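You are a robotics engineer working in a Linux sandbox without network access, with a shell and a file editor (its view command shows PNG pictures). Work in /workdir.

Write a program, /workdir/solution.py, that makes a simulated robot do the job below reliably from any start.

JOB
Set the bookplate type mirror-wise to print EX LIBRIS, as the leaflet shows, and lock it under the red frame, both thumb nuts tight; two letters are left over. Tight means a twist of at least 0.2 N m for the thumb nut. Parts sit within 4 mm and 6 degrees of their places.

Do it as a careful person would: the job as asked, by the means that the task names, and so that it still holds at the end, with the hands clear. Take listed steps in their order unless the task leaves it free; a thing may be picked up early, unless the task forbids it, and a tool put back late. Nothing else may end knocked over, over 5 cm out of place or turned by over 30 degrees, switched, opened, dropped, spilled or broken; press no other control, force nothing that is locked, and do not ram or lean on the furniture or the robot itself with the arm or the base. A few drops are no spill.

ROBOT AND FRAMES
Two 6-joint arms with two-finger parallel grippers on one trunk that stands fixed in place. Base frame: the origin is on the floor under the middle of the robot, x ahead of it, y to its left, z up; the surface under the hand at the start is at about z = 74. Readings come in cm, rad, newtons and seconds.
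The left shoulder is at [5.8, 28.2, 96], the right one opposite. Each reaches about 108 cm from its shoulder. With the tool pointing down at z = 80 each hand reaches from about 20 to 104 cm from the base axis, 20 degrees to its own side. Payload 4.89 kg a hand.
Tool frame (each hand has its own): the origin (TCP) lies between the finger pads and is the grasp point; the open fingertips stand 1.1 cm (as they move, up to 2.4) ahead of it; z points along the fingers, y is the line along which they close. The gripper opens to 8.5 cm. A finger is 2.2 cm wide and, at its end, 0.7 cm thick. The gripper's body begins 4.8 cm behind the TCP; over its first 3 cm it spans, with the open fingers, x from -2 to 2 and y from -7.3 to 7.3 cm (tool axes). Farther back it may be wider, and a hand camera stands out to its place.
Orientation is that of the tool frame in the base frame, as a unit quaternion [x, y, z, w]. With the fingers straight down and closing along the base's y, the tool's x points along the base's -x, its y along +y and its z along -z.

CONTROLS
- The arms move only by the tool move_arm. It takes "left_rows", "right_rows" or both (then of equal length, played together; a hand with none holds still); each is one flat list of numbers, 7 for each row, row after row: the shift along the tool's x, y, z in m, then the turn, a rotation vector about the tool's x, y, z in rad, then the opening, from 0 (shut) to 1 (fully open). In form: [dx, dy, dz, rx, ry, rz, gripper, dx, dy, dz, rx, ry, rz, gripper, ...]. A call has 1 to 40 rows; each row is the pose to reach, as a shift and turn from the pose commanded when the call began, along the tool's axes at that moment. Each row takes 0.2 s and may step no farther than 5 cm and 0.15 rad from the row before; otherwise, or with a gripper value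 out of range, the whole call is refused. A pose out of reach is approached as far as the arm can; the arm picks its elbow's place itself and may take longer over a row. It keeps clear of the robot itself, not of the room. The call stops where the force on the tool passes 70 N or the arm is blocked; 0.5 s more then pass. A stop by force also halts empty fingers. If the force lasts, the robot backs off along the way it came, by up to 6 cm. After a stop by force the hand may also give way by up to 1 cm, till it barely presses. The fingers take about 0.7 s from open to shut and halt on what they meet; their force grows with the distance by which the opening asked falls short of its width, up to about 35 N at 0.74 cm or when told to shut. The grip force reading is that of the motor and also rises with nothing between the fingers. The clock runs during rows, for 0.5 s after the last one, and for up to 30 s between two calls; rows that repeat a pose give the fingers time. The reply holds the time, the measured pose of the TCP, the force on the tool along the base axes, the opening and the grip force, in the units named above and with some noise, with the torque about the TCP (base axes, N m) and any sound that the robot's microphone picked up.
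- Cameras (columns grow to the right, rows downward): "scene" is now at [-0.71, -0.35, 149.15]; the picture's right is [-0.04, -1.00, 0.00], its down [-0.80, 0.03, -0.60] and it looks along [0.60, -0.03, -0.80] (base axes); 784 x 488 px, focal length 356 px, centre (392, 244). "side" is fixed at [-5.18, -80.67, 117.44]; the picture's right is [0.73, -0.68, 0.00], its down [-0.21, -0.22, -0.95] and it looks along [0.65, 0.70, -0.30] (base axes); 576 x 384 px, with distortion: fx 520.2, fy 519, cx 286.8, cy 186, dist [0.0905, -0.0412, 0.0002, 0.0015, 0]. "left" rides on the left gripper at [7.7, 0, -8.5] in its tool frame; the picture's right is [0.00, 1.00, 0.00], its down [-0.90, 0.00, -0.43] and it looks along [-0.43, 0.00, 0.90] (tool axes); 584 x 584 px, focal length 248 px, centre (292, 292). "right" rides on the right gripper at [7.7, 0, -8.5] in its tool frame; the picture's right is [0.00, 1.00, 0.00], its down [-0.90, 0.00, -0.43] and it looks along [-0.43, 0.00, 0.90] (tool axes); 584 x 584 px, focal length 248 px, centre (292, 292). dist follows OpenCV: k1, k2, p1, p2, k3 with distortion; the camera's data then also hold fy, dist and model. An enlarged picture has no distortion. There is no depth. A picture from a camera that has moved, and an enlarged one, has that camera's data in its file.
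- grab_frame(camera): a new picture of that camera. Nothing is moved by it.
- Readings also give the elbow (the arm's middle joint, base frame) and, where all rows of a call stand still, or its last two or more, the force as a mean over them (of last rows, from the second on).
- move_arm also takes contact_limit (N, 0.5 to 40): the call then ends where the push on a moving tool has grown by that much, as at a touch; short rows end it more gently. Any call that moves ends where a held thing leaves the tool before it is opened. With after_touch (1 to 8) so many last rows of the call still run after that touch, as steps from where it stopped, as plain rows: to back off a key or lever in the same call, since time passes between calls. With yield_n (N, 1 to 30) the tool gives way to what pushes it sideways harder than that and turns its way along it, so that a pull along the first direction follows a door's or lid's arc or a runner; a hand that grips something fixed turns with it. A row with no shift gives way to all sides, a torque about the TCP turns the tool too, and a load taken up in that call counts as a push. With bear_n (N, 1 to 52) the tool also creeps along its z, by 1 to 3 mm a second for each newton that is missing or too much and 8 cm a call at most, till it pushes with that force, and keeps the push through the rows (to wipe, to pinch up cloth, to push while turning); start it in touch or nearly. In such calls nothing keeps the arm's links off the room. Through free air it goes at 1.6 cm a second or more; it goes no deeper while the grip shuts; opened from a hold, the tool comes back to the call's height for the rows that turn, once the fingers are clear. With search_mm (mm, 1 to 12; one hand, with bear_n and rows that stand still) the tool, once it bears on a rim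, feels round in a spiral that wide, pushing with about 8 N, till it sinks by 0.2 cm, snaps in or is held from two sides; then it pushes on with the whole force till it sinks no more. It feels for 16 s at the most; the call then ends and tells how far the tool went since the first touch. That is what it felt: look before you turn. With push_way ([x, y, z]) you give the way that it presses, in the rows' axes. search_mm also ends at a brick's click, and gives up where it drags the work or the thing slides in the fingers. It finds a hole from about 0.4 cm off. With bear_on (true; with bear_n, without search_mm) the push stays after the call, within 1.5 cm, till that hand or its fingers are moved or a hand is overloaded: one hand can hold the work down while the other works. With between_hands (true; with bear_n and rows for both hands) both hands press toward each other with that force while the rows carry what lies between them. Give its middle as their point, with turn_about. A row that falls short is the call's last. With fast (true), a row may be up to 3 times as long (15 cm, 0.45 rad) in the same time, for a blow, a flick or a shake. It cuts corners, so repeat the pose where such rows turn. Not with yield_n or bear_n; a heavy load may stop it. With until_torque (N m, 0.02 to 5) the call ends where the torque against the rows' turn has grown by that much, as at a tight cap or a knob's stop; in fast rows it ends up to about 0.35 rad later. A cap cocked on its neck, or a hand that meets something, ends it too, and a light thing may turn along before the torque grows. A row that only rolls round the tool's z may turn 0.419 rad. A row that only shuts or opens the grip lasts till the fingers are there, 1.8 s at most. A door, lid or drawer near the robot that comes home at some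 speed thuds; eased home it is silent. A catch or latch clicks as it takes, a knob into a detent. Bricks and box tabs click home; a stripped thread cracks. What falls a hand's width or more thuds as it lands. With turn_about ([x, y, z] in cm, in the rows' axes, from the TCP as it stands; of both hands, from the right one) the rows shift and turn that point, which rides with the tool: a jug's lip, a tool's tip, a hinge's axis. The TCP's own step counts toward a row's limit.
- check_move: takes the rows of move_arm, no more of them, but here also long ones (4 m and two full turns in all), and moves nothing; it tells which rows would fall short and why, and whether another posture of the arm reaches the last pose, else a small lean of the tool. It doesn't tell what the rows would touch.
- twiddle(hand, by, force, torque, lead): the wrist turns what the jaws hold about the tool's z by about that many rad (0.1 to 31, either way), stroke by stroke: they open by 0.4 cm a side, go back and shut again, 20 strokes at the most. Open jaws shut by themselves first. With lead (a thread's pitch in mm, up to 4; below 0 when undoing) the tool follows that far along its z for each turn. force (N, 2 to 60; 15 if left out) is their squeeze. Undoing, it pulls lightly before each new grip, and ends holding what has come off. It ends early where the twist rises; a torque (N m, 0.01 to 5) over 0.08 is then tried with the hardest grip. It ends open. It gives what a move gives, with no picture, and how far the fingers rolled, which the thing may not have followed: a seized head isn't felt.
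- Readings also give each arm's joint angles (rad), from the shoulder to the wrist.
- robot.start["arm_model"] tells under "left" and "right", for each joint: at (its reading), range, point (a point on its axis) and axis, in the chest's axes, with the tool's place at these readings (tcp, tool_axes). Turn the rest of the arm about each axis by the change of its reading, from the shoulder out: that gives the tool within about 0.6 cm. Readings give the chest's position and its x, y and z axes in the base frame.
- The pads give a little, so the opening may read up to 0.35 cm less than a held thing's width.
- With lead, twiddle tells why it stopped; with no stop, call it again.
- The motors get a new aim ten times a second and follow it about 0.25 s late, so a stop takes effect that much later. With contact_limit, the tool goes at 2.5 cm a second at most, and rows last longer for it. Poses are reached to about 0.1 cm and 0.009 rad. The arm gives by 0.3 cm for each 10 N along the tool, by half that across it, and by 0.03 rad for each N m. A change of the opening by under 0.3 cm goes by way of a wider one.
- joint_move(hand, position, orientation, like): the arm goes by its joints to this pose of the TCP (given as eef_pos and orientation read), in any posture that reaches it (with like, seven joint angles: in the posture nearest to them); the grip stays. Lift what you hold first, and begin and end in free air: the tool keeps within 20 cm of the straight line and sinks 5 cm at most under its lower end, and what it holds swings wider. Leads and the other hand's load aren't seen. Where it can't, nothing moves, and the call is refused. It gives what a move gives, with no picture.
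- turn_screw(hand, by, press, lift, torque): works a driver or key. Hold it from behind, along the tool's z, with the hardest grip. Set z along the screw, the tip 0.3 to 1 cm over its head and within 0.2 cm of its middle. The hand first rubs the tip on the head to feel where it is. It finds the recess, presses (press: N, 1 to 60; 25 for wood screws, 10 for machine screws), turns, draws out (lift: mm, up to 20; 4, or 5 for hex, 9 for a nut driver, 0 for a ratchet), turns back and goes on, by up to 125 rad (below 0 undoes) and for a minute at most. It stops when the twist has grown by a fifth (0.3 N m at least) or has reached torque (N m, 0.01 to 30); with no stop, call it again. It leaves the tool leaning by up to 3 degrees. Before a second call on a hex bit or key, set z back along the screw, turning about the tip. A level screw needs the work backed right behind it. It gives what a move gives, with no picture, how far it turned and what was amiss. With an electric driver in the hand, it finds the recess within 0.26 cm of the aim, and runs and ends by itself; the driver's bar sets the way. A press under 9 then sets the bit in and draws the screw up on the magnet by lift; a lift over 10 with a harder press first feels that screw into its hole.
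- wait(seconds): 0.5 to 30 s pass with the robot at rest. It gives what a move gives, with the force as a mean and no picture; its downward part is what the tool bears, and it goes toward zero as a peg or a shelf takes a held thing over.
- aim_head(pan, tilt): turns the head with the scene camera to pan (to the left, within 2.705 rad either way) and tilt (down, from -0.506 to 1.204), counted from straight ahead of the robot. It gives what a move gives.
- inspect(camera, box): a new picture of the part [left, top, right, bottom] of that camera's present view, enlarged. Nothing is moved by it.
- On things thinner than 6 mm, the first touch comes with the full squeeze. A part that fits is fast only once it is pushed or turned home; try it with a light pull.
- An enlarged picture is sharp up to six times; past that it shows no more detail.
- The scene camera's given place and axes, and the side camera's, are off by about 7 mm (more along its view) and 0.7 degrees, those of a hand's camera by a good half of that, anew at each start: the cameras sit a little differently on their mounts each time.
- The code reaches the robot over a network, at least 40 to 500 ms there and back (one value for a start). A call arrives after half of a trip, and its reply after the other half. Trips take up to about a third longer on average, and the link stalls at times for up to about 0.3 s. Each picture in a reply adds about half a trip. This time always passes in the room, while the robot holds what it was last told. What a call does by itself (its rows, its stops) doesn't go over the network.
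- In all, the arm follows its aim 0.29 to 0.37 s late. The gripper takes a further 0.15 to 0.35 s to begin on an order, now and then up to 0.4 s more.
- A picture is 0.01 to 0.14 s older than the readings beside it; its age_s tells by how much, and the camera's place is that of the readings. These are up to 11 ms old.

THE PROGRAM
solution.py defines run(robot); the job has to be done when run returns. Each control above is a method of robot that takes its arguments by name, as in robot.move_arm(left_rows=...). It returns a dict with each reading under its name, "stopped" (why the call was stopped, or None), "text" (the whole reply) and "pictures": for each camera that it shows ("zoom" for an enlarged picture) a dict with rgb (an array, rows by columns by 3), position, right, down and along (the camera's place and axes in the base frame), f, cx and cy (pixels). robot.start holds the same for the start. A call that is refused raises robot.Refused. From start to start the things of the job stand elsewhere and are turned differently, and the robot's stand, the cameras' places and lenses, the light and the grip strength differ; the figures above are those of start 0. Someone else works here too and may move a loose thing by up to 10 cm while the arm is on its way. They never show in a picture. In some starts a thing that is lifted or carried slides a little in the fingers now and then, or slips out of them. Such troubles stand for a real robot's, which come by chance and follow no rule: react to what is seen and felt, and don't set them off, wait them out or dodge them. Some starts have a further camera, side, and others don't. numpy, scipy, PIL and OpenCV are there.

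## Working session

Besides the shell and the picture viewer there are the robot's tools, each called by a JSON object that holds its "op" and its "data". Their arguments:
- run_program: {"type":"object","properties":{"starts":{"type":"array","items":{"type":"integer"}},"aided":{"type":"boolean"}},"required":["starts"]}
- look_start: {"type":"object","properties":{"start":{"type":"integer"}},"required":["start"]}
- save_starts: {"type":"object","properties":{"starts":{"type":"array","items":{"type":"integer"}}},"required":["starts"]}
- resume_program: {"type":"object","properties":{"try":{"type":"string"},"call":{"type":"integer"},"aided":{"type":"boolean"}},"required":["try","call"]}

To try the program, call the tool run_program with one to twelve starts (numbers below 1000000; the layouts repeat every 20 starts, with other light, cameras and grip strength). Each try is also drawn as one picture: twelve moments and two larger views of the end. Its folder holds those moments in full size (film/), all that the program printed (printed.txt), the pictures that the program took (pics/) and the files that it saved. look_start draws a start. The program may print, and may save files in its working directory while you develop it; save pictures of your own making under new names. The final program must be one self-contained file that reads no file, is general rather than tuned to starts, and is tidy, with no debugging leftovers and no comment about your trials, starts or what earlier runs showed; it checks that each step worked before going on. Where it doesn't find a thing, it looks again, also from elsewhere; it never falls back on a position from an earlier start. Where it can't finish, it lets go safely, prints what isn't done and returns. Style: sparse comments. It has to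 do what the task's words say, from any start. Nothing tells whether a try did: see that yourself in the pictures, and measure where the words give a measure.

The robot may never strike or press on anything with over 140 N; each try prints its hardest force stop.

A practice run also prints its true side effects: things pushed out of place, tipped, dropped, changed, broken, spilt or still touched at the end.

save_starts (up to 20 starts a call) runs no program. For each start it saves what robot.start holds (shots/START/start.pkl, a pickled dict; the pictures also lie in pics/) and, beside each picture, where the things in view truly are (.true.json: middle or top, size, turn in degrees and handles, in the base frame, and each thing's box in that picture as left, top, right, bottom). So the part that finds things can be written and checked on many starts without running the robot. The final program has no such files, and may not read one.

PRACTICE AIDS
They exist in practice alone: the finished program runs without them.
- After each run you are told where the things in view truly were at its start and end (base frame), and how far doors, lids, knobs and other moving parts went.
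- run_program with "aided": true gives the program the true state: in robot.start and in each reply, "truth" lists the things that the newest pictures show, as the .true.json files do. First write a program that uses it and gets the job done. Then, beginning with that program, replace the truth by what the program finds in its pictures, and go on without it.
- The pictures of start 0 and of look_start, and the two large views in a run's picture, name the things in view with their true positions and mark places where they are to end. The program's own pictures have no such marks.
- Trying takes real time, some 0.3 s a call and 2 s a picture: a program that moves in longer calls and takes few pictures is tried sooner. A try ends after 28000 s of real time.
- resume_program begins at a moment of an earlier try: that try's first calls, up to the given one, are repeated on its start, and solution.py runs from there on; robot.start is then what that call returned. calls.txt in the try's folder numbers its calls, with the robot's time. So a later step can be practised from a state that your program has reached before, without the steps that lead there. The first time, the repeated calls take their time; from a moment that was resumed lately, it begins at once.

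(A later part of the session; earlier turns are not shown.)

View /workdir/runs/002_start0/pics/003_zoom.png

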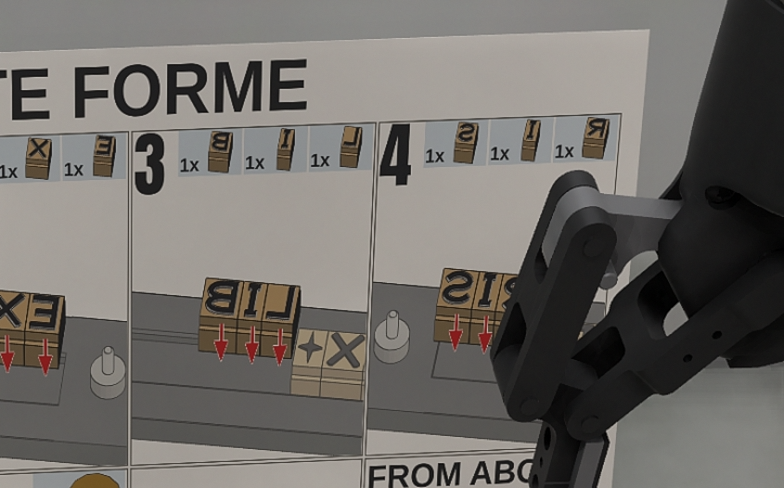

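View /workdir/runs/002_start0/pics/005_zoom.png

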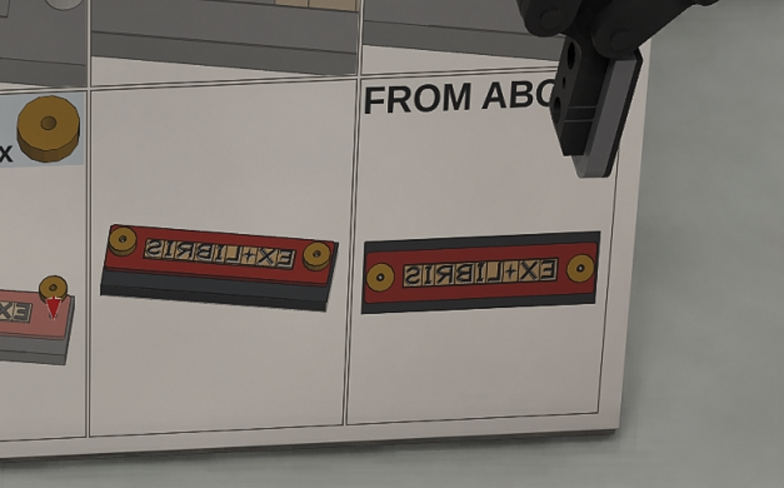

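View /workdir/runs/002_start0/pics/006_zoom.png

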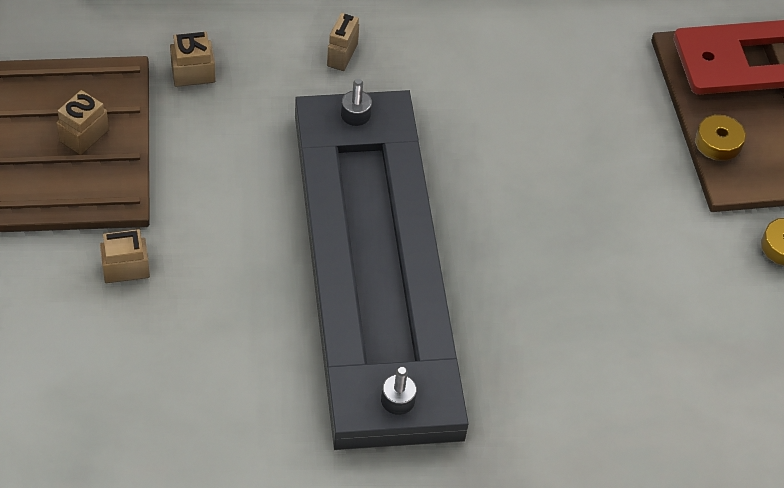

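View /workdir/runs/002_start0/pics/007_zoom.png

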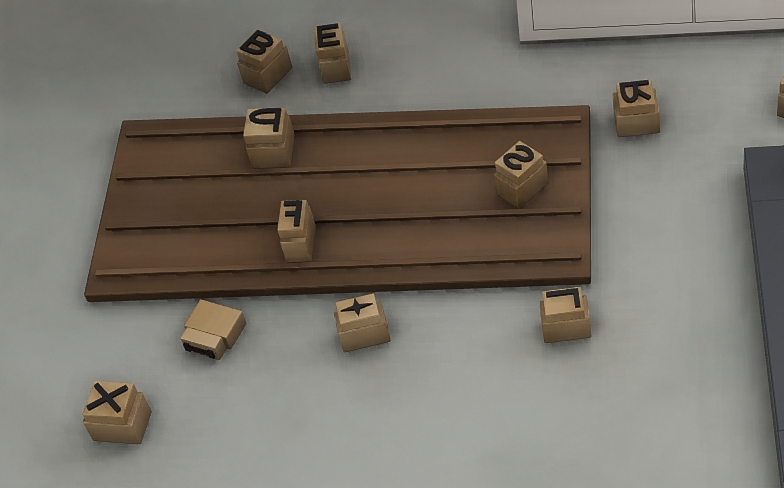

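View /workdir/runs/002_start0/pics/008_zoom.png

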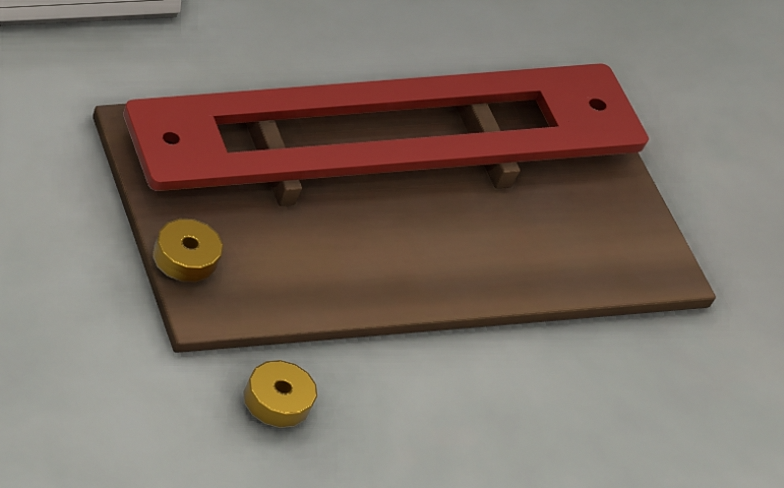

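View /workdir/runs/002_start0/film.png

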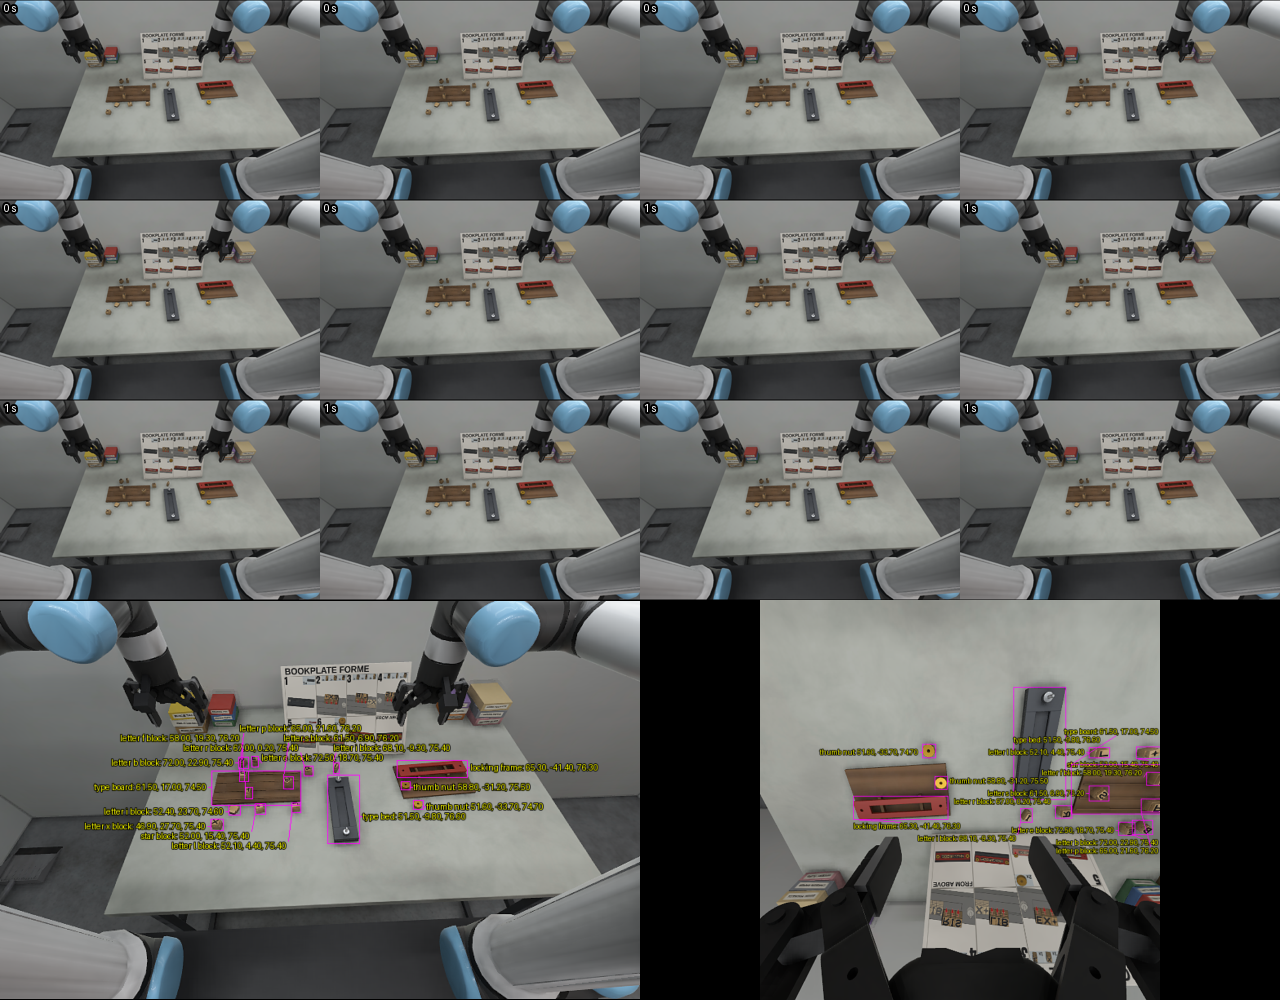

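```bash
cd /workdir; cat > /tmp/a.py <<'EOF'
import json,glob,pickle
for s in range(20):
    th={}
    st=pickle.load(open(f'shots/{s}/start.pkl','rb'))
    print('== start',s,list(st['pictures']),st['left_eef_pos'],st['right_eef_pos'],st['chest position'],st['head pan, tilt'], st['pictures']['left']['f'], st['pictures']['right']['f'], st['pictures']['scene']['f'])
    seen=set()
    for f in sorted(glob.glob(f'shots/{s}/pics/*.true.json')):
        for t in json.load(open(f))['things']:
            k=(t['name'],tuple(t['centre']))
            if k in seen: continue
            seen.add(k)
            print('  %-15s'%t['name'],t['centre'],t['size'],t['yaw'],t['tilt'],t['foot_top_z'], {k:v for k,v in t.items() if k not in('name','centre','size','yaw','tilt','foot_top_z','box')} or '')
EOF
python3 /tmp/a.py
```

```text
== start 0 ['scene', 'right', 'left', 'side'] [53.19, 27.73, 108.24] [53.16, -26.42, 106.44] [-0.02, 0.0, 96.0] [-0.044, 0.927] 248.4 248.4 356.2
  type bed        [51.5, -9.8, 76.6] [23.2, 7.0, 5.1] -178.0 0 [74.0, 79.1] 
  letter e block  [72.5, 18.7, 75.4] [1.7, 2.6, 2.9] 99.0 0 [74.0, 76.9] 
  letter x block  [46.9, 27.7, 75.4] [2.1, 2.6, 2.9] -7.0 0 [74.0, 76.9] 
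  star block      [52.0, 15.4, 75.4] [1.5, 2.6, 2.9] 14.0 0 [74.0, 76.9] 
  letter l block  [52.1, 4.4, 75.4] [1.6, 2.6, 2.9] 6.0 0 [74.0, 76.9] 
  letter i block  [68.1, -9.3, 75.4] [1.2, 2.6, 2.9] -115.0 0 [74.0, 76.9] 
  letter b block  [72.0, 22.9, 75.4] [1.9, 2.6, 2.9] 59.0 0 [74.0, 76.9] 
  letter r block  [67.0, 0.2, 75.4] [2.0, 2.6, 2.9] 5.0 0 [74.0, 76.9] 
  letter i block  [52.4, 23.7, 74.6] [1.2, 2.6, 2.9] 146.0 90 [74.0, 75.2] 
  letter s block  [61.5, 6.9, 76.2] [1.8, 2.6, 2.9] -131.0 0 [74.8, 77.7] 
  locking frame   [65.3, -41.4, 76.3] [22.8, 5.0, 0.6] -87.0 0 [76.0, 76.6] 
  thumb nut       [51.6, -33.7, 74.7] [2.8, 2.8, 1.5] -151.0 0 [74.0, 75.5] 
  thumb nut       [58.8, -31.2, 75.5] [2.8, 2.8, 1.5] 45.0 0 [74.8, 76.3] 
  letter f block  [58.0, 19.3, 76.2] [1.4, 2.6, 2.9] -90.0 0 [74.8, 77.7] 
  letter p block  [65.0, 21.6, 76.2] [2.2, 2.6, 2.9] -90.0 0 [74.8, 77.7] 
  type board      [61.5, 17.0, 74.5] [28.0, 13.0, 1.1] -90.0 0 [74.0, 75.1] 
== start 1 ['scene', 'right', 'left', 'side'] [49.11, 35.98, 108.9] [54.89, -11.38, 105.9] [0.01, -0.01, 96.0] [0.047, 0.846] 248.4 248.4 337.1
  type bed        [72.4, -2.3, 76.6] [23.2, 7.0, 5.1] -63.0 0 [74.0, 79.1] 
  letter e block  [80.9, 31.3, 75.4] [1.7, 2.6, 2.9] -61.0 0 [74.0, 76.9] 
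  letter x block  [61.1, -8.9, 75.4] [2.1, 2.6, 2.9] 93.0 0 [74.0, 76.9] 
  star block      [79.9, 18.3, 75.4] [1.5, 2.6, 2.9] -164.0 0 [74.0, 76.9] 
  letter l block  [63.8, 10.9, 74.8] [1.6, 2.6, 2.9] -8.0 90 [74.0, 75.6] 
  letter i block  [86.4, 41.7, 75.4] [1.2, 2.6, 2.9] -179.0 0 [74.0, 76.9] 
  letter b block  [52.2, 46.9, 75.4] [1.9, 2.6, 2.9] 36.0 0 [74.0, 76.9] 
  letter r block  [77.7, 43.4, 75.0] [2.0, 2.6, 2.9] 89.0 90 [74.0, 76.0] 
  letter i block  [50.4, 33.6, 75.4] [1.2, 2.6, 2.9] -172.0 0 [74.0, 76.9] 
  letter s block  [84.1, 22.7, 75.4] [1.8, 2.6, 2.9] 179.0 0 [74.0, 76.9] 
  locking frame   [76.2, -33.9, 76.3] [22.8, 5.0, 0.6] -89.0 0 [76.0, 76.6] 
  thumb nut       [61.2, -26.0, 74.7] [2.8, 2.8, 1.5] 126.0 0 [74.0, 75.5] 
  thumb nut       [51.2, -26.0, 74.7] [2.8, 2.8, 1.5] -96.0 0 [74.0, 75.5] 
  letter f block  [68.0, 29.3, 76.2] [1.4, 2.6, 2.9] -90.0 0 [74.8, 77.7] 
  letter p block  [75.0, 31.6, 76.2] [2.2, 2.6, 2.9] -90.0 0 [74.8, 77.7] 
  type board      [71.5, 27.0, 74.5] [28.0, 13.0, 1.1] -90.0 0 [74.0, 75.1] 
== start 2 ['scene', 'right', 'left', 'side'] [63.06, 31.53, 102.95] [54.77, -22.97, 101.86] [-0.0, -0.02, 96.0] [-0.054, 0.874] 248.4 248.4 301.6
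  type bed        [53.4, -14.4, 76.6] [23.2, 7.0, 5.1] -116.0 0 [74.0, 79.1] 
  letter e block  [66.7, -3.1, 75.4] [1.7, 2.6, 2.9] -118.0 0 [74.0, 76.9] 
  letter x block  [69.9, -9.0, 75.4] [2.1, 2.6, 2.9] -60.0 0 [74.0, 76.9] 
  star block      [73.6, 37.7, 75.4] [1.5, 2.6, 2.9] 110.0 0 [74.0, 76.9] 
  letter l block  [70.8, -13.6, 75.4] [1.6, 2.6, 2.9] -4.0 0 [74.0, 76.9] 
  letter i block  [52.0, 14.4, 75.4] [1.2, 2.6, 2.9] -64.0 0 [74.0, 76.9] 
  letter b block  [55.0, 33.4, 75.4] [1.9, 2.6, 2.9] -93.0 0 [74.0, 76.9] 
  letter r block  [54.6, 20.0, 75.4] [2.0, 2.6, 2.9] -24.0 0 [74.0, 76.9] 
  letter i block  [52.7, 0.8, 75.4] [1.2, 2.6, 2.9] -6.0 0 [74.0, 76.9] 
  letter s block  [57.2, 6.6, 75.4] [1.8, 2.6, 2.9] 119.0 0 [74.0, 76.9] 
  locking frame   [69.5, -41.0, 76.3] [22.8, 5.0, 0.6] -90.0 0 [76.0, 76.6] 
  thumb nut       [46.0, -44.2, 74.7] [2.8, 2.8, 1.5] 89.0 0 [74.0, 75.5] 
  thumb nut       [84.5, -35.2, 74.7] [2.8, 2.8, 1.5] 109.0 0 [74.0, 75.5] 
  letter p block  [71.1, 20.5, 76.2] [2.2, 2.6, 2.9] -88.0 0 [74.8, 77.7] 
  letter f block  [64.2, 18.0, 76.2] [1.4, 2.6, 2.9] -88.0 0 [74.8, 77.7] 
  type board      [67.8, 15.8, 74.5] [28.0, 13.0, 1.1] -88.0 0 [74.0, 75.1] 
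== start 3 ['scene', 'right', 'left', 'side'] [60.78, 36.06, 109.31] [56.99, -21.54, 106.58] [-0.0, -0.0, 96.01] [-0.077, 0.918] 248.4 248.4 297.8
  type bed        [53.9, -5.1, 76.6] [23.2, 7.0, 5.1] -90.0 0 [74.0, 79.1] 
  letter e block  [53.0, 16.9, 75.4] [1.7, 2.6, 2.9] -18.0 0 [74.0, 76.9] 
  letter x block  [80.1, 31.8, 75.4] [2.1, 2.6, 2.9] -19.0 0 [74.0, 76.9] 
  star block      [48.2, 11.8, 75.4] [1.5, 2.6, 2.9] 5.0 0 [74.0, 76.9] 
  letter l block  [53.1, 39.3, 74.8] [1.6, 2.6, 2.9] -180.0 90 [74.0, 75.6] 
  letter i block  [63.1, 8.5, 75.4] [1.2, 2.6, 2.9] 54.0 0 [74.0, 76.9] 
  letter b block  [70.3, 8.1, 75.4] [1.9, 2.6, 2.9] 64.0 0 [74.0, 76.9] 
  letter r block  [60.2, 10.7, 75.0] [2.0, 2.6, 2.9] 36.0 90 [74.0, 76.0] 
  letter i block  [73.0, 30.4, 75.4] [1.2, 2.6, 2.9] -128.0 0 [74.0, 76.9] 
  letter s block  [54.0, 10.2, 75.4] [1.8, 2.6, 2.9] 103.0 0 [74.0, 76.9] 
  locking frame   [66.6, -31.9, 76.3] [22.8, 5.0, 0.6] -87.0 0 [76.0, 76.6] 
  thumb nut       [51.2, -43.8, 74.7] [2.8, 2.8, 1.5] 95.0 0 [74.0, 75.5] 
  thumb nut       [62.8, -5.1, 74.7] [2.8, 2.8, 1.5] 2.0 0 [74.0, 75.5] 
  letter p block  [65.0, 31.6, 76.2] [2.2, 2.6, 2.9] -90.0 0 [74.8, 77.7] 
  letter f block  [58.0, 29.3, 76.2] [1.4, 2.6, 2.9] -90.0 0 [74.8, 77.7] 
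  frame rest      [63.6, -32.1, 75.0] [24.0, 14.0, 2.0] -87.0 0 [74.0, 76.0] 
== start 4 ['scene', 'right', 'left', 'side'] [54.79, 26.38, 99.94] [51.92, -21.14, 107.21] [0.0, -0.01, 96.03] [0.016, 0.925] 248.4 248.4 366.7
  type bed        [62.4, -9.0, 76.6] [23.2, 7.0, 5.1] -102.0 0 [74.0, 79.1] 
  letter e block  [70.7, 19.8, 75.4] [1.7, 2.6, 2.9] -42.0 0 [74.0, 76.9] 
  letter x block  [75.3, 20.2, 75.4] [2.1, 2.6, 2.9] -5.0 0 [74.0, 76.9] 
  star block      [36.4, 35.2, 75.4] [1.5, 2.6, 2.9] -119.0 0 [74.0, 76.9] 
  letter l block  [54.1, 41.8, 75.4] [1.6, 2.6, 2.9] 72.0 0 [74.0, 76.9] 
  letter i block  [73.6, 29.5, 75.4] [1.2, 2.6, 2.9] 87.0 0 [74.0, 76.9] 
  letter b block  [47.0, 26.9, 75.4] [1.9, 2.6, 2.9] 3.0 0 [74.0, 76.9] 
  letter r block  [51.8, 20.6, 75.4] [2.0, 2.6, 2.9] 62.0 0 [74.0, 76.9] 
  letter i block  [53.0, 5.7, 75.4] [1.2, 2.6, 2.9] 147.0 0 [74.0, 76.9] 
  letter s block  [41.2, 7.6, 75.4] [1.8, 2.6, 2.9] -43.0 0 [74.0, 76.9] 
  locking frame   [64.5, -36.0, 76.3] [22.8, 5.0, 0.6] -90.0 0 [76.0, 76.6] 
  thumb nut       [49.0, -14.6, 74.7] [2.8, 2.8, 1.5] -6.0 0 [74.0, 75.5] 
  thumb nut       [52.7, -49.1, 75.3] [2.8, 2.8, 1.5] -53.0 90 [73.5, 77.1] 
  letter f block  [58.0, 24.3, 76.2] [1.4, 2.6, 2.9] -90.0 0 [74.8, 77.7] 
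  letter p block  [65.0, 26.6, 76.2] [2.2, 2.6, 2.9] -90.0 0 [74.8, 77.7] 
  type board      [61.5, 22.0, 74.5] [28.0, 13.0, 1.1] -90.0 0 [74.0, 75.1] 
== start 5 ['scene', 'right', 'left', 'side'] [66.17, 22.15, 100.25] [53.63, -16.32, 103.81] [-0.01, -0.03, 95.99] [-0.007, 0.888] 248.4 248.4 351.6
  type bed        [57.0, -3.1, 76.6] [23.2, 7.0, 5.1] -16.0 0 [74.0, 79.1] 
  letter e block  [49.5, 41.2, 75.4] [1.7, 2.6, 2.9] -11.0 0 [74.0, 76.9] 
  letter x block  [47.3, 13.9, 75.4] [2.1, 2.6, 2.9] 33.0 0 [74.0, 76.9] 
  star block      [70.6, 15.4, 75.3] [1.5, 2.6, 2.9] 99.0 90 [74.0, 76.6] 
  letter l block  [74.8, 31.1, 75.4] [1.6, 2.6, 2.9] -38.0 0 [74.0, 76.9] 
  letter i block  [47.7, 7.7, 75.4] [1.2, 2.6, 2.9] -62.0 0 [74.0, 76.9] 
  letter b block  [61.6, 45.1, 75.4] [1.9, 2.6, 2.9] 60.0 0 [74.0, 76.9] 
  letter r block  [47.9, 35.2, 75.4] [2.0, 2.6, 2.9] -148.0 0 [74.0, 76.9] 
  letter i block  [54.6, 5.0, 74.6] [1.2, 2.6, 2.9] -103.0 90 [74.0, 75.2] 
  letter s block  [65.8, -14.7, 75.4] [1.8, 2.6, 2.9] -31.0 0 [74.0, 76.9] 
  locking frame   [65.4, -37.1, 76.3] [22.8, 5.0, 0.6] -87.0 0 [76.0, 76.6] 
  thumb nut       [58.6, -16.0, 74.7] [2.8, 2.8, 1.5] -113.0 0 [74.0, 75.5] 
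  thumb nut       [51.6, -34.7, 74.7] [2.8, 2.8, 1.5] 49.0 0 [74.0, 75.5] 
  letter p block  [65.0, 26.6, 76.2] [2.2, 2.6, 2.9] -90.0 0 [74.8, 77.7] 
  letter f block  [58.0, 24.3, 76.2] [1.4, 2.6, 2.9] -90.0 0 [74.8, 77.7] 
  type board      [61.5, 22.0, 74.5] [28.0, 13.0, 1.1] -90.0 0 [74.0, 75.1] 
== start 6 ['scene', 'right', 'left', 'side'] [59.32, 17.72, 100.82] [55.7, -33.26, 99.23] [-0.01, -0.0, 96.0] [-0.119, 0.873] 248.4 248.4 291.8
  type bed        [59.6, -8.6, 76.6] [23.2, 7.0, 5.1] 153.0 0 [74.0, 79.1] 
  letter e block  [58.1, 18.6, 75.4] [1.7, 2.6, 2.9] -179.0 0 [74.0, 76.9] 
  letter x block  [77.0, 11.1, 75.0] [2.1, 2.6, 2.9] 19.0 90 [74.0, 76.1] 
  star block      [64.2, 36.1, 75.4] [1.5, 2.6, 2.9] -45.0 0 [74.0, 76.9] 
  letter l block  [77.3, 31.4, 75.4] [1.6, 2.6, 2.9] 86.0 0 [74.0, 76.9] 
  letter i block  [67.3, 29.7, 76.2] [1.2, 2.6, 2.9] -17.0 0 [74.8, 77.7] 
  letter b block  [58.0, 24.4, 75.4] [1.9, 2.6, 2.9] 106.0 0 [74.0, 76.9] 
  letter r block  [69.1, 38.0, 75.4] [2.0, 2.6, 2.9] 14.0 0 [74.0, 76.9] 
  letter i block  [56.9, 4.4, 75.4] [1.2, 2.6, 2.9] 91.0 0 [74.0, 76.9] 
  letter s block  [60.0, -24.6, 75.4] [1.8, 2.6, 2.9] 162.0 0 [74.0, 76.9] 
  locking frame   [70.9, -41.4, 76.3] [22.8, 5.0, 0.6] -96.0 0 [76.0, 76.6] 
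  thumb nut       [53.3, -41.9, 74.7] [2.8, 2.8, 1.5] -119.0 0 [74.0, 75.5] 
  thumb nut       [57.2, -33.2, 74.7] [2.8, 2.8, 1.5] -142.0 0 [74.0, 75.5] 
  letter f block  [63.7, 19.3, 76.2] [1.4, 2.6, 2.9] -88.0 0 [74.8, 77.7] 
  letter p block  [70.6, 21.9, 76.2] [2.2, 2.6, 2.9] -88.0 0 [74.8, 77.7] 
  type board      [67.3, 17.2, 74.5] [28.0, 13.0, 1.1] -88.0 0 [74.0, 75.1] 
== start 7 ['scene', 'right', 'left', 'side'] [64.15, 19.82, 106.39] [69.63, -34.1, 105.92] [-0.0, 0.01, 96.0] [0.002, 0.798] 248.4 248.4 385.4
  type bed        [73.4, -10.0, 76.6] [23.2, 7.0, 5.1] -164.0 0 [74.0, 79.1] 
  letter e block  [73.7, 9.2, 75.4] [1.7, 2.6, 2.9] -87.0 0 [74.0, 76.9] 
  letter x block  [68.6, 37.3, 75.4] [2.1, 2.6, 2.9] -17.0 0 [74.0, 76.9] 
  star block      [60.3, 19.5, 75.4] [1.5, 2.6, 2.9] 38.0 0 [74.0, 76.9] 
  letter l block  [66.8, 42.9, 75.4] [1.6, 2.6, 2.9] 102.0 0 [74.0, 76.9] 
  letter i block  [76.8, 36.5, 76.2] [1.2, 2.6, 2.9] -92.0 0 [74.8, 77.7] 
  letter b block  [59.9, 31.3, 75.4] [1.9, 2.6, 2.9] 157.0 0 [74.0, 76.9] 
  letter r block  [89.7, 30.1, 75.4] [2.0, 2.6, 2.9] -2.0 0 [74.0, 76.9] 
  letter i block  [87.6, 34.8, 75.4] [1.2, 2.6, 2.9] -96.0 0 [74.0, 76.9] 
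  letter s block  [78.4, 1.6, 75.4] [1.8, 2.6, 2.9] 84.0 0 [74.0, 76.9] 
  locking frame   [77.4, -31.6, 76.3] [22.8, 5.0, 0.6] -87.0 0 [76.0, 76.6] 
  thumb nut       [64.3, 4.4, 74.7] [2.8, 2.8, 1.5] 162.0 0 [74.0, 75.5] 
  thumb nut       [69.1, -40.8, 75.5] [2.8, 2.8, 1.5] 141.0 0 [74.8, 76.3] 
  frame rest      [74.4, -31.7, 75.0] [24.0, 14.0, 2.0] -87.0 0 [74.0, 76.0] 
  letter f block  [73.0, 29.3, 76.2] [1.4, 2.6, 2.9] -90.0 0 [74.8, 77.7] 
  type board      [76.5, 27.0, 74.5] [28.0, 13.0, 1.1] -90.0 0 [74.0, 75.1] 
== start 8 ['scene', 'right', 'left', 'side'] [48.32, 41.14, 105.53] [55.89, -3.98, 104.62] [0.01, 0.01, 95.99] [0.12, 0.902] 248.4 248.4 322.4
  type bed        [52.7, 10.4, 76.6] [23.2, 7.0, 5.1] 178.0 0 [74.0, 79.1] 
  letter e block  [77.9, 39.1, 75.4] [1.7, 2.6, 2.9] -15.0 0 [74.0, 76.9] 
  letter x block  [53.8, 54.0, 75.4] [2.1, 2.6, 2.9] -45.0 0 [74.0, 76.9] 
  star block      [78.8, 48.6, 75.4] [1.5, 2.6, 2.9] 6.0 0 [74.0, 76.9] 
  letter l block  [73.9, 18.5, 75.4] [1.6, 2.6, 2.9] -76.0 0 [74.0, 76.9] 
  letter i block  [68.4, 15.6, 75.4] [1.2, 2.6, 2.9] -99.0 0 [74.0, 76.9] 
  letter b block  [55.7, 48.0, 75.4] [1.9, 2.6, 2.9] 149.0 0 [74.0, 76.9] 
  letter r block  [74.6, 31.6, 75.4] [2.0, 2.6, 2.9] -176.0 0 [74.0, 76.9] 
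  letter i block  [73.8, 21.8, 75.8] [1.2, 2.6, 2.9] 39.0 22 [74.0, 77.6] 
  letter s block  [71.9, 7.8, 75.4] [1.8, 2.6, 2.9] 96.0 0 [74.0, 76.9] 
  locking frame   [66.8, -20.6, 76.3] [22.8, 5.0, 0.6] -77.0 0 [76.0, 76.6] 
  thumb nut       [57.6, -0.8, 74.7] [2.8, 2.8, 1.5] -132.0 0 [74.0, 75.5] 
  thumb nut       [80.3, -17.4, 74.7] [2.8, 2.8, 1.5] 23.0 0 [74.0, 75.5] 
  letter f block  [63.0, 39.3, 76.2] [1.4, 2.6, 2.9] -90.0 0 [74.8, 77.7] 
  frame rest      [63.8, -21.3, 75.0] [24.0, 14.0, 2.0] -77.0 0 [74.0, 76.0] 
  type board      [66.5, 37.0, 74.5] [28.0, 13.0, 1.1] -90.0 0 [74.0, 75.1] 
== start 9 ['scene', 'right', 'left', 'side'] [64.06, 17.25, 101.0] [65.61, -34.85, 102.47] [0.0, 0.0, 95.99] [-0.07, 0.853] 248.4 248.4 306.9
  type bed        [59.5, -12.0, 76.6] [23.2, 7.0, 5.1] -126.0 0 [74.0, 79.1] 
  letter e block  [52.3, 4.8, 75.4] [1.7, 2.6, 2.9] 38.0 0 [74.0, 76.9] 
  letter x block  [62.8, 3.4, 75.4] [2.1, 2.6, 2.9] -163.0 0 [74.0, 76.9] 
  star block      [75.0, 27.9, 76.3] [1.5, 2.6, 2.9] -133.0 0 [74.9, 77.8] 
  letter l block  [75.4, 37.9, 75.4] [1.6, 2.6, 2.9] -135.0 0 [74.0, 76.9] 
  letter i block  [82.5, 34.6, 75.4] [1.2, 2.6, 2.9] 0.0 0 [74.0, 76.9] 
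  letter b block  [61.6, 19.4, 75.4] [1.9, 2.6, 2.9] -72.0 0 [74.0, 76.9] 
  letter r block  [59.7, 31.9, 75.4] [2.0, 2.6, 2.9] -134.0 0 [74.0, 76.9] 
  letter i block  [82.2, 25.4, 75.4] [1.2, 2.6, 2.9] -91.0 0 [74.0, 76.9] 
  letter s block  [79.0, -8.9, 75.4] [1.8, 2.6, 2.9] -57.0 0 [74.0, 76.9] 
  locking frame   [73.1, -40.4, 76.3] [22.8, 5.0, 0.6] -82.0 0 [76.0, 76.6] 
  thumb nut       [73.0, -15.0, 74.7] [2.8, 2.8, 1.5] -27.0 0 [74.0, 75.5] 
  thumb nut       [47.9, -29.7, 74.7] [2.8, 2.8, 1.5] 170.0 0 [74.0, 75.5] 
  letter f block  [68.0, 19.3, 76.2] [1.4, 2.6, 2.9] -90.0 0 [74.8, 77.7] 
  letter p block  [75.0, 21.6, 76.2] [2.2, 2.6, 2.9] -90.0 0 [74.8, 77.7] 
  type board      [71.5, 17.0, 74.5] [28.0, 13.0, 1.1] -90.0 0 [74.0, 75.1] 
== start 10 ['scene', 'right', 'left', 'side'] [51.87, 21.31, 106.74] [65.79, -38.87, 102.6] [-0.01, -0.0, 96.01] [0.002, 0.89] 248.4 248.4 336.2
  type bed        [61.9, -15.6, 76.6] [23.2, 7.0, 5.1] -102.0 0 [74.0, 79.1] 
  letter e block  [42.2, -1.4, 75.4] [1.7, 2.6, 2.9] -59.0 0 [74.0, 76.9] 
  letter x block  [43.8, 25.8, 75.4] [2.1, 2.6, 2.9] -179.0 0 [74.0, 76.9] 
  star block      [73.2, 14.4, 75.4] [1.5, 2.6, 2.9] -17.0 0 [74.0, 76.9] 
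  letter l block  [75.5, 20.3, 75.4] [1.6, 2.6, 2.9] 75.0 0 [74.0, 76.9] 
  letter i block  [82.4, 27.1, 75.4] [1.2, 2.6, 2.9] 89.0 0 [74.0, 76.9] 
  letter b block  [42.6, 17.2, 75.4] [1.9, 2.6, 2.9] 146.0 0 [74.0, 76.9] 
  letter r block  [45.7, 38.6, 75.4] [2.0, 2.6, 2.9] -93.0 0 [74.0, 76.9] 
  letter i block  [49.1, 19.4, 75.4] [1.2, 2.6, 2.9] 54.0 0 [74.0, 76.9] 
  letter s block  [49.3, -20.9, 75.4] [1.8, 2.6, 2.9] 9.0 0 [74.0, 76.9] 
  locking frame   [65.9, -43.2, 76.3] [22.8, 5.0, 0.6] -85.0 0 [76.0, 76.6] 
  thumb nut       [51.0, -33.4, 74.7] [2.8, 2.8, 1.5] -35.0 0 [74.0, 75.5] 
  thumb nut       [43.8, -12.8, 74.7] [2.8, 2.8, 1.5] -61.0 0 [74.0, 75.5] 
  frame rest      [62.9, -43.5, 75.0] [24.0, 14.0, 2.0] -85.0 0 [74.0, 76.0] 
  letter f block  [58.0, 19.3, 76.2] [1.4, 2.6, 2.9] -90.0 0 [74.8, 77.7] 
  letter p block  [65.0, 21.6, 76.2] [2.2, 2.6, 2.9] -90.0 0 [74.8, 77.7] 
== start 11 ['scene', 'right', 'left', 'side'] [56.18, 38.05, 105.5] [55.24, -9.51, 108.94] [0.02, -0.02, 96.0] [0.138, 0.906] 248.4 248.4 391.3
  type bed        [59.1, 8.1, 76.6] [23.2, 7.0, 5.1] -103.0 0 [74.0, 79.1] 
  letter e block  [52.7, 60.2, 75.4] [1.7, 2.6, 2.9] 117.0 0 [74.0, 76.9] 
  letter x block  [71.6, 42.4, 75.4] [2.1, 2.6, 2.9] -172.0 0 [74.0, 76.9] 
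  star block      [47.5, 17.7, 75.4] [1.5, 2.6, 2.9] 105.0 0 [74.0, 76.9] 
  letter l block  [66.7, 52.7, 75.8] [1.6, 2.6, 2.9] 35.0 18 [74.0, 77.6] 
  letter i block  [44.1, 34.7, 75.4] [1.2, 2.6, 2.9] -64.0 0 [74.0, 76.9] 
  letter b block  [52.0, 30.4, 75.4] [1.9, 2.6, 2.9] 23.0 0 [74.0, 76.9] 
  letter r block  [73.4, 33.8, 75.4] [2.0, 2.6, 2.9] 160.0 0 [74.0, 76.9] 
  letter i block  [71.1, 48.4, 75.4] [1.2, 2.6, 2.9] -129.0 0 [74.0, 76.9] 
  letter s block  [41.0, 25.9, 75.4] [1.8, 2.6, 2.9] -62.0 0 [74.0, 76.9] 
  locking frame   [62.4, -25.1, 76.3] [22.8, 5.0, 0.6] -95.0 0 [76.0, 76.6] 
  thumb nut       [49.2, 4.0, 74.7] [2.8, 2.8, 1.5] 144.0 0 [74.0, 75.5] 
  thumb nut       [72.5, -24.2, 74.7] [2.8, 2.8, 1.5] -170.0 0 [74.0, 75.5] 
  letter f block  [58.0, 39.3, 76.2] [1.4, 2.6, 2.9] -90.0 0 [74.8, 77.7] 
  letter p block  [65.0, 41.6, 76.2] [2.2, 2.6, 2.9] -90.0 0 [74.8, 77.7] 
  type board      [61.5, 37.0, 74.5] [28.0, 13.0, 1.1] -90.0 0 [74.0, 75.1] 
== start 12 ['scene', 'right', 'left', 'side'] [58.96, 46.59, 102.33] [55.82, -4.96, 108.63] [0.0, 0.01, 96.0] [0.031, 0.85] 248.4 248.4 392.5
  type bed        [58.3, -1.3, 76.6] [23.2, 7.0, 5.1] 94.0 0 [74.0, 79.1] 
  letter e block  [70.2, 2.9, 75.4] [1.7, 2.6, 2.9] -20.0 0 [74.0, 76.9] 
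  letter x block  [62.7, 23.6, 75.0] [2.1, 2.6, 2.9] 12.0 90 [74.0, 76.1] 
  star block      [61.6, 29.3, 75.4] [1.5, 2.6, 2.9] 65.0 0 [74.0, 76.9] 
  letter l block  [83.5, 19.6, 75.4] [1.6, 2.6, 2.9] -73.0 0 [74.0, 76.9] 
  letter i block  [56.5, 39.9, 75.4] [1.2, 2.6, 2.9] -14.0 0 [74.0, 76.9] 
  letter b block  [65.8, 37.6, 75.8] [1.9, 2.6, 2.9] -6.0 20 [74.0, 77.6] 
  letter r block  [68.3, 43.9, 75.4] [2.0, 2.6, 2.9] 52.0 0 [74.0, 76.9] 
  letter i block  [84.1, 28.5, 75.4] [1.2, 2.6, 2.9] -6.0 0 [74.0, 76.9] 
  letter s block  [74.0, 39.4, 75.3] [1.8, 2.6, 2.9] -174.0 90 [74.0, 76.6] 
  locking frame   [73.5, -36.1, 76.3] [22.8, 5.0, 0.6] -94.0 0 [76.0, 76.6] 
  thumb nut       [84.6, -39.7, 74.7] [2.8, 2.8, 1.5] -34.0 0 [74.0, 75.5] 
  thumb nut       [54.3, -20.2, 74.7] [2.8, 2.8, 1.5] -133.0 0 [74.0, 75.5] 
  letter f block  [68.0, 24.3, 76.2] [1.4, 2.6, 2.9] -90.0 0 [74.8, 77.7] 
  letter p block  [75.0, 26.6, 76.2] [2.2, 2.6, 2.9] -90.0 0 [74.8, 77.7] 
  type board      [71.5, 22.0, 74.5] [28.0, 13.0, 1.1] -90.0 0 [74.0, 75.1] 
== start 13 ['scene', 'right', 'left', 'side'] [48.25, 35.97, 108.75] [54.32, -13.83, 105.95] [0.01, 0.01, 96.0] [0.037, 0.866] 248.4 248.4 342.5
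  type bed        [60.9, 0.2, 76.6] [23.2, 7.0, 5.1] 84.0 0 [74.0, 79.1] 
  letter e block  [69.1, 51.8, 75.4] [1.7, 2.6, 2.9] 105.0 0 [74.0, 76.9] 
  letter x block  [57.6, 15.8, 75.4] [2.1, 2.6, 2.9] -83.0 0 [74.0, 76.9] 
  star block      [48.7, 43.4, 75.4] [1.5, 2.6, 2.9] 180.0 0 [74.0, 76.9] 
  letter l block  [62.7, 47.4, 75.4] [1.6, 2.6, 2.9] 95.0 0 [74.0, 76.9] 
  letter i block  [80.3, 38.5, 75.4] [1.2, 2.6, 2.9] 69.0 0 [74.0, 76.9] 
  letter b block  [59.1, 32.4, 75.3] [1.9, 2.6, 2.9] 93.0 90 [74.0, 76.6] 
  letter r block  [79.6, 29.1, 75.4] [2.0, 2.6, 2.9] -171.0 0 [74.0, 76.9] 
  letter i block  [58.2, 20.9, 75.4] [1.2, 2.6, 2.9] -72.0 0 [74.0, 76.9] 
  letter s block  [68.9, 4.5, 75.4] [1.8, 2.6, 2.9] 125.0 0 [74.0, 76.9] 
  locking frame   [66.5, -29.2, 76.3] [22.8, 5.0, 0.6] -75.0 0 [76.0, 76.6] 
  thumb nut       [78.6, -24.3, 74.7] [2.8, 2.8, 1.5] 52.0 0 [74.0, 75.5] 
  thumb nut       [71.4, -11.8, 74.7] [2.8, 2.8, 1.5] 30.0 0 [74.0, 75.5] 
  frame rest      [63.6, -30.0, 75.0] [24.0, 14.0, 2.0] -75.0 0 [74.0, 76.0] 
  letter f block  [65.0, 30.1, 76.2] [1.4, 2.6, 2.9] -88.0 0 [74.8, 77.7] 
  letter p block  [71.9, 32.6, 76.2] [2.2, 2.6, 2.9] -88.0 0 [74.8, 77.7] 
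== start 14 ['scene', 'right', 'left', 'side'] [69.77, 22.11, 100.08] [55.97, -25.76, 108.53] [0.0, -0.01, 96.0] [-0.08, 0.92] 248.4 248.4 344.8
  type bed        [57.5, -3.0, 76.6] [23.2, 7.0, 5.1] -90.0 0 [74.0, 79.1] 
  letter e block  [43.7, -0.6, 75.4] [1.7, 2.6, 2.9] -179.0 0 [74.0, 76.9] 
  letter x block  [49.5, 4.3, 75.4] [2.1, 2.6, 2.9] 147.0 0 [74.0, 76.9] 
  star block      [70.6, 26.1, 74.7] [1.5, 2.6, 2.9] -23.0 90 [74.0, 75.5] 
  letter l block  [73.9, 25.5, 75.4] [1.6, 2.6, 2.9] 112.0 0 [74.0, 76.9] 
  letter i block  [64.5, 8.5, 75.4] [1.2, 2.6, 2.9] -103.0 0 [74.0, 76.9] 
  letter b block  [47.3, 21.7, 75.4] [1.9, 2.6, 2.9] -45.0 0 [74.0, 76.9] 
  letter r block  [76.7, 38.2, 75.4] [2.0, 2.6, 2.9] -132.0 0 [74.0, 76.9] 
  letter i block  [71.0, 38.5, 75.4] [1.2, 2.6, 2.9] 29.0 0 [74.0, 76.9] 
  letter s block  [66.0, -3.1, 75.4] [1.8, 2.6, 2.9] -30.0 0 [74.0, 76.9] 
  locking frame   [61.9, -30.4, 76.3] [22.8, 5.0, 0.6] -91.0 0 [76.0, 76.6] 
  thumb nut       [65.4, -11.6, 74.7] [2.8, 2.8, 1.5] -14.0 0 [74.0, 75.5] 
  thumb nut       [55.6, -41.6, 75.5] [2.8, 2.8, 1.5] -20.0 0 [74.8, 76.3] 
  letter p block  [64.1, 32.6, 76.2] [2.2, 2.6, 2.9] -88.0 0 [74.8, 77.7] 
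  type board      [60.8, 27.9, 74.5] [28.0, 13.0, 1.1] -88.0 0 [74.0, 75.1] 
  letter f block  [57.2, 30.1, 76.2] [1.4, 2.6, 2.9] -88.0 0 [74.8, 77.7] 
== start 15 ['scene', 'right', 'left', 'side'] [64.46, 31.13, 106.03] [52.01, -20.9, 105.22] [0.01, -0.01, 96.01] [-0.003, 0.925] 248.4 248.4 319.3
  type bed        [53.9, -11.5, 76.6] [23.2, 7.0, 5.1] -3.0 0 [74.0, 79.1] 
  letter e block  [49.1, 15.1, 75.4] [1.7, 2.6, 2.9] 101.0 0 [74.0, 76.9] 
  letter x block  [63.5, 50.1, 75.4] [2.1, 2.6, 2.9] -150.0 0 [74.0, 76.9] 
  star block      [68.4, 5.6, 75.4] [1.5, 2.6, 2.9] -96.0 0 [74.0, 76.9] 
  letter l block  [48.5, 37.6, 75.4] [1.6, 2.6, 2.9] -8.0 0 [74.0, 76.9] 
  letter i block  [71.0, 21.2, 75.4] [1.2, 2.6, 2.9] -124.0 0 [74.0, 76.9] 
  letter b block  [52.5, 19.7, 75.4] [1.9, 2.6, 2.9] -94.0 0 [74.0, 76.9] 
  letter r block  [48.7, 7.8, 75.4] [2.0, 2.6, 2.9] -24.0 0 [74.0, 76.9] 
  letter i block  [46.7, 44.9, 75.4] [1.2, 2.6, 2.9] 146.0 0 [74.0, 76.9] 
  letter s block  [72.3, 26.8, 75.4] [1.8, 2.6, 2.9] -29.0 0 [74.0, 76.9] 
  locking frame   [62.7, -33.8, 76.3] [22.8, 5.0, 0.6] -87.0 0 [76.0, 76.6] 
  thumb nut       [51.4, -2.5, 74.7] [2.8, 2.8, 1.5] -82.0 0 [74.0, 75.5] 
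  thumb nut       [41.3, -32.1, 74.7] [2.8, 2.8, 1.5] -120.0 0 [74.0, 75.5] 
  letter p block  [65.0, 31.6, 76.2] [2.2, 2.6, 2.9] -90.0 0 [74.8, 77.7] 
  letter f block  [58.0, 29.3, 76.2] [1.4, 2.6, 2.9] -90.0 0 [74.8, 77.7] 
  type board      [61.5, 27.0, 74.5] [28.0, 13.0, 1.1] -90.0 0 [74.0, 75.1] 
== start 16 ['scene', 'right', 'left', 'side'] [53.95, 28.08, 99.26] [53.88, -15.47, 101.23] [-0.0, -0.0, 96.01] [0.005, 0.915] 248.4 248.4 310.2
  type bed        [49.2, -5.4, 76.6] [23.2, 7.0, 5.1] 136.0 0 [74.0, 79.1] 
  letter e block  [77.9, 16.7, 75.4] [1.7, 2.6, 2.9] -176.0 0 [74.0, 76.9] 
  letter x block  [68.1, -15.3, 75.4] [2.1, 2.6, 2.9] -56.0 0 [74.0, 76.9] 
  star block      [65.7, 43.5, 75.4] [1.5, 2.6, 2.9] 95.0 0 [74.0, 76.9] 
  letter l block  [63.6, 47.6, 75.4] [1.6, 2.6, 2.9] -72.0 0 [74.0, 76.9] 
  letter i block  [73.9, 2.3, 75.4] [1.2, 2.6, 2.9] -65.0 0 [74.0, 76.9] 
  letter b block  [78.0, 38.9, 75.4] [1.9, 2.6, 2.9] 170.0 0 [74.0, 76.9] 
  letter r block  [43.0, 30.6, 75.4] [2.0, 2.6, 2.9] 49.0 0 [74.0, 76.9] 
  letter i block  [57.0, 11.5, 75.4] [1.2, 2.6, 2.9] -179.0 0 [74.0, 76.9] 
  letter s block  [79.1, 31.0, 75.4] [1.8, 2.6, 2.9] -136.0 0 [74.0, 76.9] 
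  locking frame   [71.3, -32.4, 76.3] [22.8, 5.0, 0.6] -88.0 0 [76.0, 76.6] 
  thumb nut       [48.7, -31.4, 74.7] [2.8, 2.8, 1.5] 116.0 0 [74.0, 75.5] 
  thumb nut       [51.7, -44.9, 74.7] [2.8, 2.8, 1.5] 168.0 0 [74.0, 75.5] 
  letter f block  [63.0, 24.3, 76.2] [1.4, 2.6, 2.9] -90.0 0 [74.8, 77.7] 
  letter p block  [70.0, 26.6, 76.2] [2.2, 2.6, 2.9] -90.0 0 [74.8, 77.7] 
  type board      [66.5, 22.0, 74.5] [28.0, 13.0, 1.1] -90.0 0 [74.0, 75.1] 
== start 17 ['scene', 'right', 'left', 'side'] [61.08, 39.08, 100.56] [52.87, -18.6, 104.3] [0.01, 0.01, 96.01] [0.058, 0.911] 248.4 248.4 362.2
  type bed        [51.2, -0.7, 76.6] [23.2, 7.0, 5.1] -9.0 0 [74.0, 79.1] 
  letter e block  [38.6, 13.4, 75.4] [1.7, 2.6, 2.9] -129.0 0 [74.0, 76.9] 
  letter x block  [68.8, 29.4, 75.8] [2.1, 2.6, 2.9] -91.0 20 [74.0, 77.5] 
  star block      [44.5, 35.2, 75.4] [1.5, 2.6, 2.9] 145.0 0 [74.0, 76.9] 
  letter l block  [49.9, 41.5, 75.4] [1.6, 2.6, 2.9] 110.0 0 [74.0, 76.9] 
  letter i block  [79.5, 21.0, 75.4] [1.2, 2.6, 2.9] 107.0 0 [74.0, 76.9] 
  letter b block  [56.3, 15.9, 76.5] [1.9, 2.6, 2.9] 128.0 10 [74.8, 78.1] 
  letter r block  [69.0, 35.3, 75.4] [2.0, 2.6, 2.9] 42.0 0 [74.0, 76.9] 
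  letter i block  [67.8, 6.5, 75.4] [1.2, 2.6, 2.9] 127.0 0 [74.0, 76.9] 
  letter s block  [49.4, -14.0, 75.4] [1.8, 2.6, 2.9] 3.0 0 [74.0, 76.9] 
  locking frame   [60.9, -32.3, 76.3] [22.8, 5.0, 0.6] -54.0 0 [76.0, 76.6] 
  thumb nut       [68.1, -6.5, 74.7] [2.8, 2.8, 1.5] -43.0 0 [74.0, 75.5] 
  thumb nut       [67.1, -11.7, 74.7] [2.8, 2.8, 1.5] 92.0 0 [74.0, 75.5] 
  letter p block  [64.2, 27.3, 76.2] [2.2, 2.6, 2.9] -90.0 0 [74.8, 77.7] 
  letter f block  [57.3, 25.0, 76.2] [1.4, 2.6, 2.9] -90.0 0 [74.8, 77.7] 
  type board      [60.8, 22.7, 74.5] [28.0, 13.0, 1.1] -90.0 0 [74.0, 75.1] 
== start 18 ['scene', 'right', 'left', 'side'] [47.14, 36.69, 99.64] [55.42, -8.53, 101.77] [0.01, 0.02, 96.0] [0.101, 0.881] 248.4 248.4 320.4
  type bed        [54.5, 3.5, 76.6] [23.2, 7.0, 5.1] 21.0 0 [74.0, 79.1] 
  letter e block  [48.2, 31.3, 75.4] [1.7, 2.6, 2.9] 22.0 0 [74.0, 76.9] 
  letter x block  [73.9, 53.3, 75.4] [2.1, 2.6, 2.9] -62.0 0 [74.0, 76.9] 
  star block      [69.5, 54.7, 75.4] [1.5, 2.6, 2.9] 15.0 0 [74.0, 76.9] 
  letter l block  [55.1, 34.6, 75.4] [1.6, 2.6, 2.9] 46.0 0 [74.0, 76.9] 
  letter i block  [58.4, 15.7, 74.6] [1.2, 2.6, 2.9] -150.0 90 [74.0, 75.2] 
  letter b block  [45.5, 15.2, 75.4] [1.9, 2.6, 2.9] 5.0 0 [74.0, 76.9] 
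  letter r block  [56.5, 45.4, 75.4] [2.0, 2.6, 2.9] -176.0 0 [74.0, 76.9] 
  letter i block  [79.6, 32.5, 75.4] [1.2, 2.6, 2.9] -128.0 0 [74.0, 76.9] 
  letter s block  [75.9, 19.3, 75.3] [1.8, 2.6, 2.9] 99.0 90 [74.0, 76.6] 
  locking frame   [68.0, -23.7, 76.3] [22.8, 5.0, 0.6] -88.0 0 [76.0, 76.6] 
  thumb nut       [59.0, -32.1, 75.5] [2.8, 2.8, 1.5] 152.0 0 [74.8, 76.3] 
  thumb nut       [77.9, -27.2, 74.7] [2.8, 2.8, 1.5] 174.0 0 [74.0, 75.5] 
  letter f block  [63.0, 34.3, 76.2] [1.4, 2.6, 2.9] -90.0 0 [74.8, 77.7] 
  type board      [66.5, 32.0, 74.5] [28.0, 13.0, 1.1] -90.0 0 [74.0, 75.1] 
  frame rest      [65.0, -23.8, 75.0] [24.0, 14.0, 2.0] -88.0 0 [74.0, 76.0] 
== start 19 ['scene', 'right', 'left', 'side'] [61.95, 32.18, 102.71] [58.02, -15.45, 103.01] [0.01, -0.01, 96.0] [0.056, 0.827] 248.4 248.4 383.6
  type bed        [65.9, 2.8, 76.6] [23.2, 7.0, 5.1] 33.0 0 [74.0, 79.1] 
  letter e block  [67.4, 42.0, 75.4] [1.7, 2.6, 2.9] 45.0 0 [74.0, 76.9] 
  letter x block  [56.8, 33.1, 75.4] [2.1, 2.6, 2.9] 52.0 0 [74.0, 76.9] 
  star block      [85.0, 19.9, 75.4] [1.5, 2.6, 2.9] 102.0 0 [74.0, 76.9] 
  letter l block  [89.3, 38.0, 75.4] [1.6, 2.6, 2.9] 156.0 0 [74.0, 76.9] 
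  letter i block  [90.1, 32.9, 75.4] [1.2, 2.6, 2.9] 43.0 0 [74.0, 76.9] 
  letter b block  [61.7, 21.3, 75.4] [1.9, 2.6, 2.9] -14.0 0 [74.0, 76.9] 
  letter r block  [56.6, 23.2, 75.4] [2.0, 2.6, 2.9] 94.0 0 [74.0, 76.9] 
  letter i block  [64.5, 15.8, 75.4] [1.2, 2.6, 2.9] -100.0 0 [74.0, 76.9] 
  letter s block  [82.3, 7.9, 75.4] [1.8, 2.6, 2.9] 108.0 0 [74.0, 76.9] 
  locking frame   [78.6, -30.0, 76.3] [22.8, 5.0, 0.6] -83.0 0 [76.0, 76.6] 
  thumb nut       [52.8, -21.3, 74.7] [2.8, 2.8, 1.5] -26.0 0 [74.0, 75.5] 
  thumb nut       [79.1, -11.8, 74.7] [2.8, 2.8, 1.5] -115.0 0 [74.0, 75.5] 
  letter f block  [73.0, 34.3, 76.2] [1.4, 2.6, 2.9] -90.0 0 [74.8, 77.7] 
  type board      [76.5, 32.0, 74.5] [28.0, 13.0, 1.1] -90.0 0 [74.0, 75.1] 
  letter p block  [80.0, 36.6, 76.2] [2.2, 2.6, 2.9] -90.0 0 [74.8, 77.7] 
```

```bash
cd /workdir; mkdir -p my; cat > /tmp/b.py <<'EOF'
import pickle,numpy as np
from PIL import Image
for g in range(0,20,4):
    ims=[pickle.load(open(f'shots/{s}/start.pkl','rb'))['pictures']['scene']['rgb'] for s in range(g,g+4)]
    print([i.shape for i in ims])
    Image.fromarray(np.vstack([np.hstack(ims[:2]),np.hstack(ims[2:])])).save(f'my/scenes{g}.png')
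EOF
python3 /tmp/b.py
```

```text
[(488, 784, 3), (488, 784, 3), (488, 784, 3), (488, 784, 3)]
[(488, 784, 3), (488, 784, 3), (488, 784, 3), (488, 784, 3)]
[(488, 784, 3), (488, 784, 3), (488, 784, 3), (488, 784, 3)]
[(488, 784, 3), (488, 784, 3), (488, 784, 3), (488, 784, 3)]
[(488, 784, 3), (488, 784, 3), (488, 784, 3), (488, 784, 3)]
```

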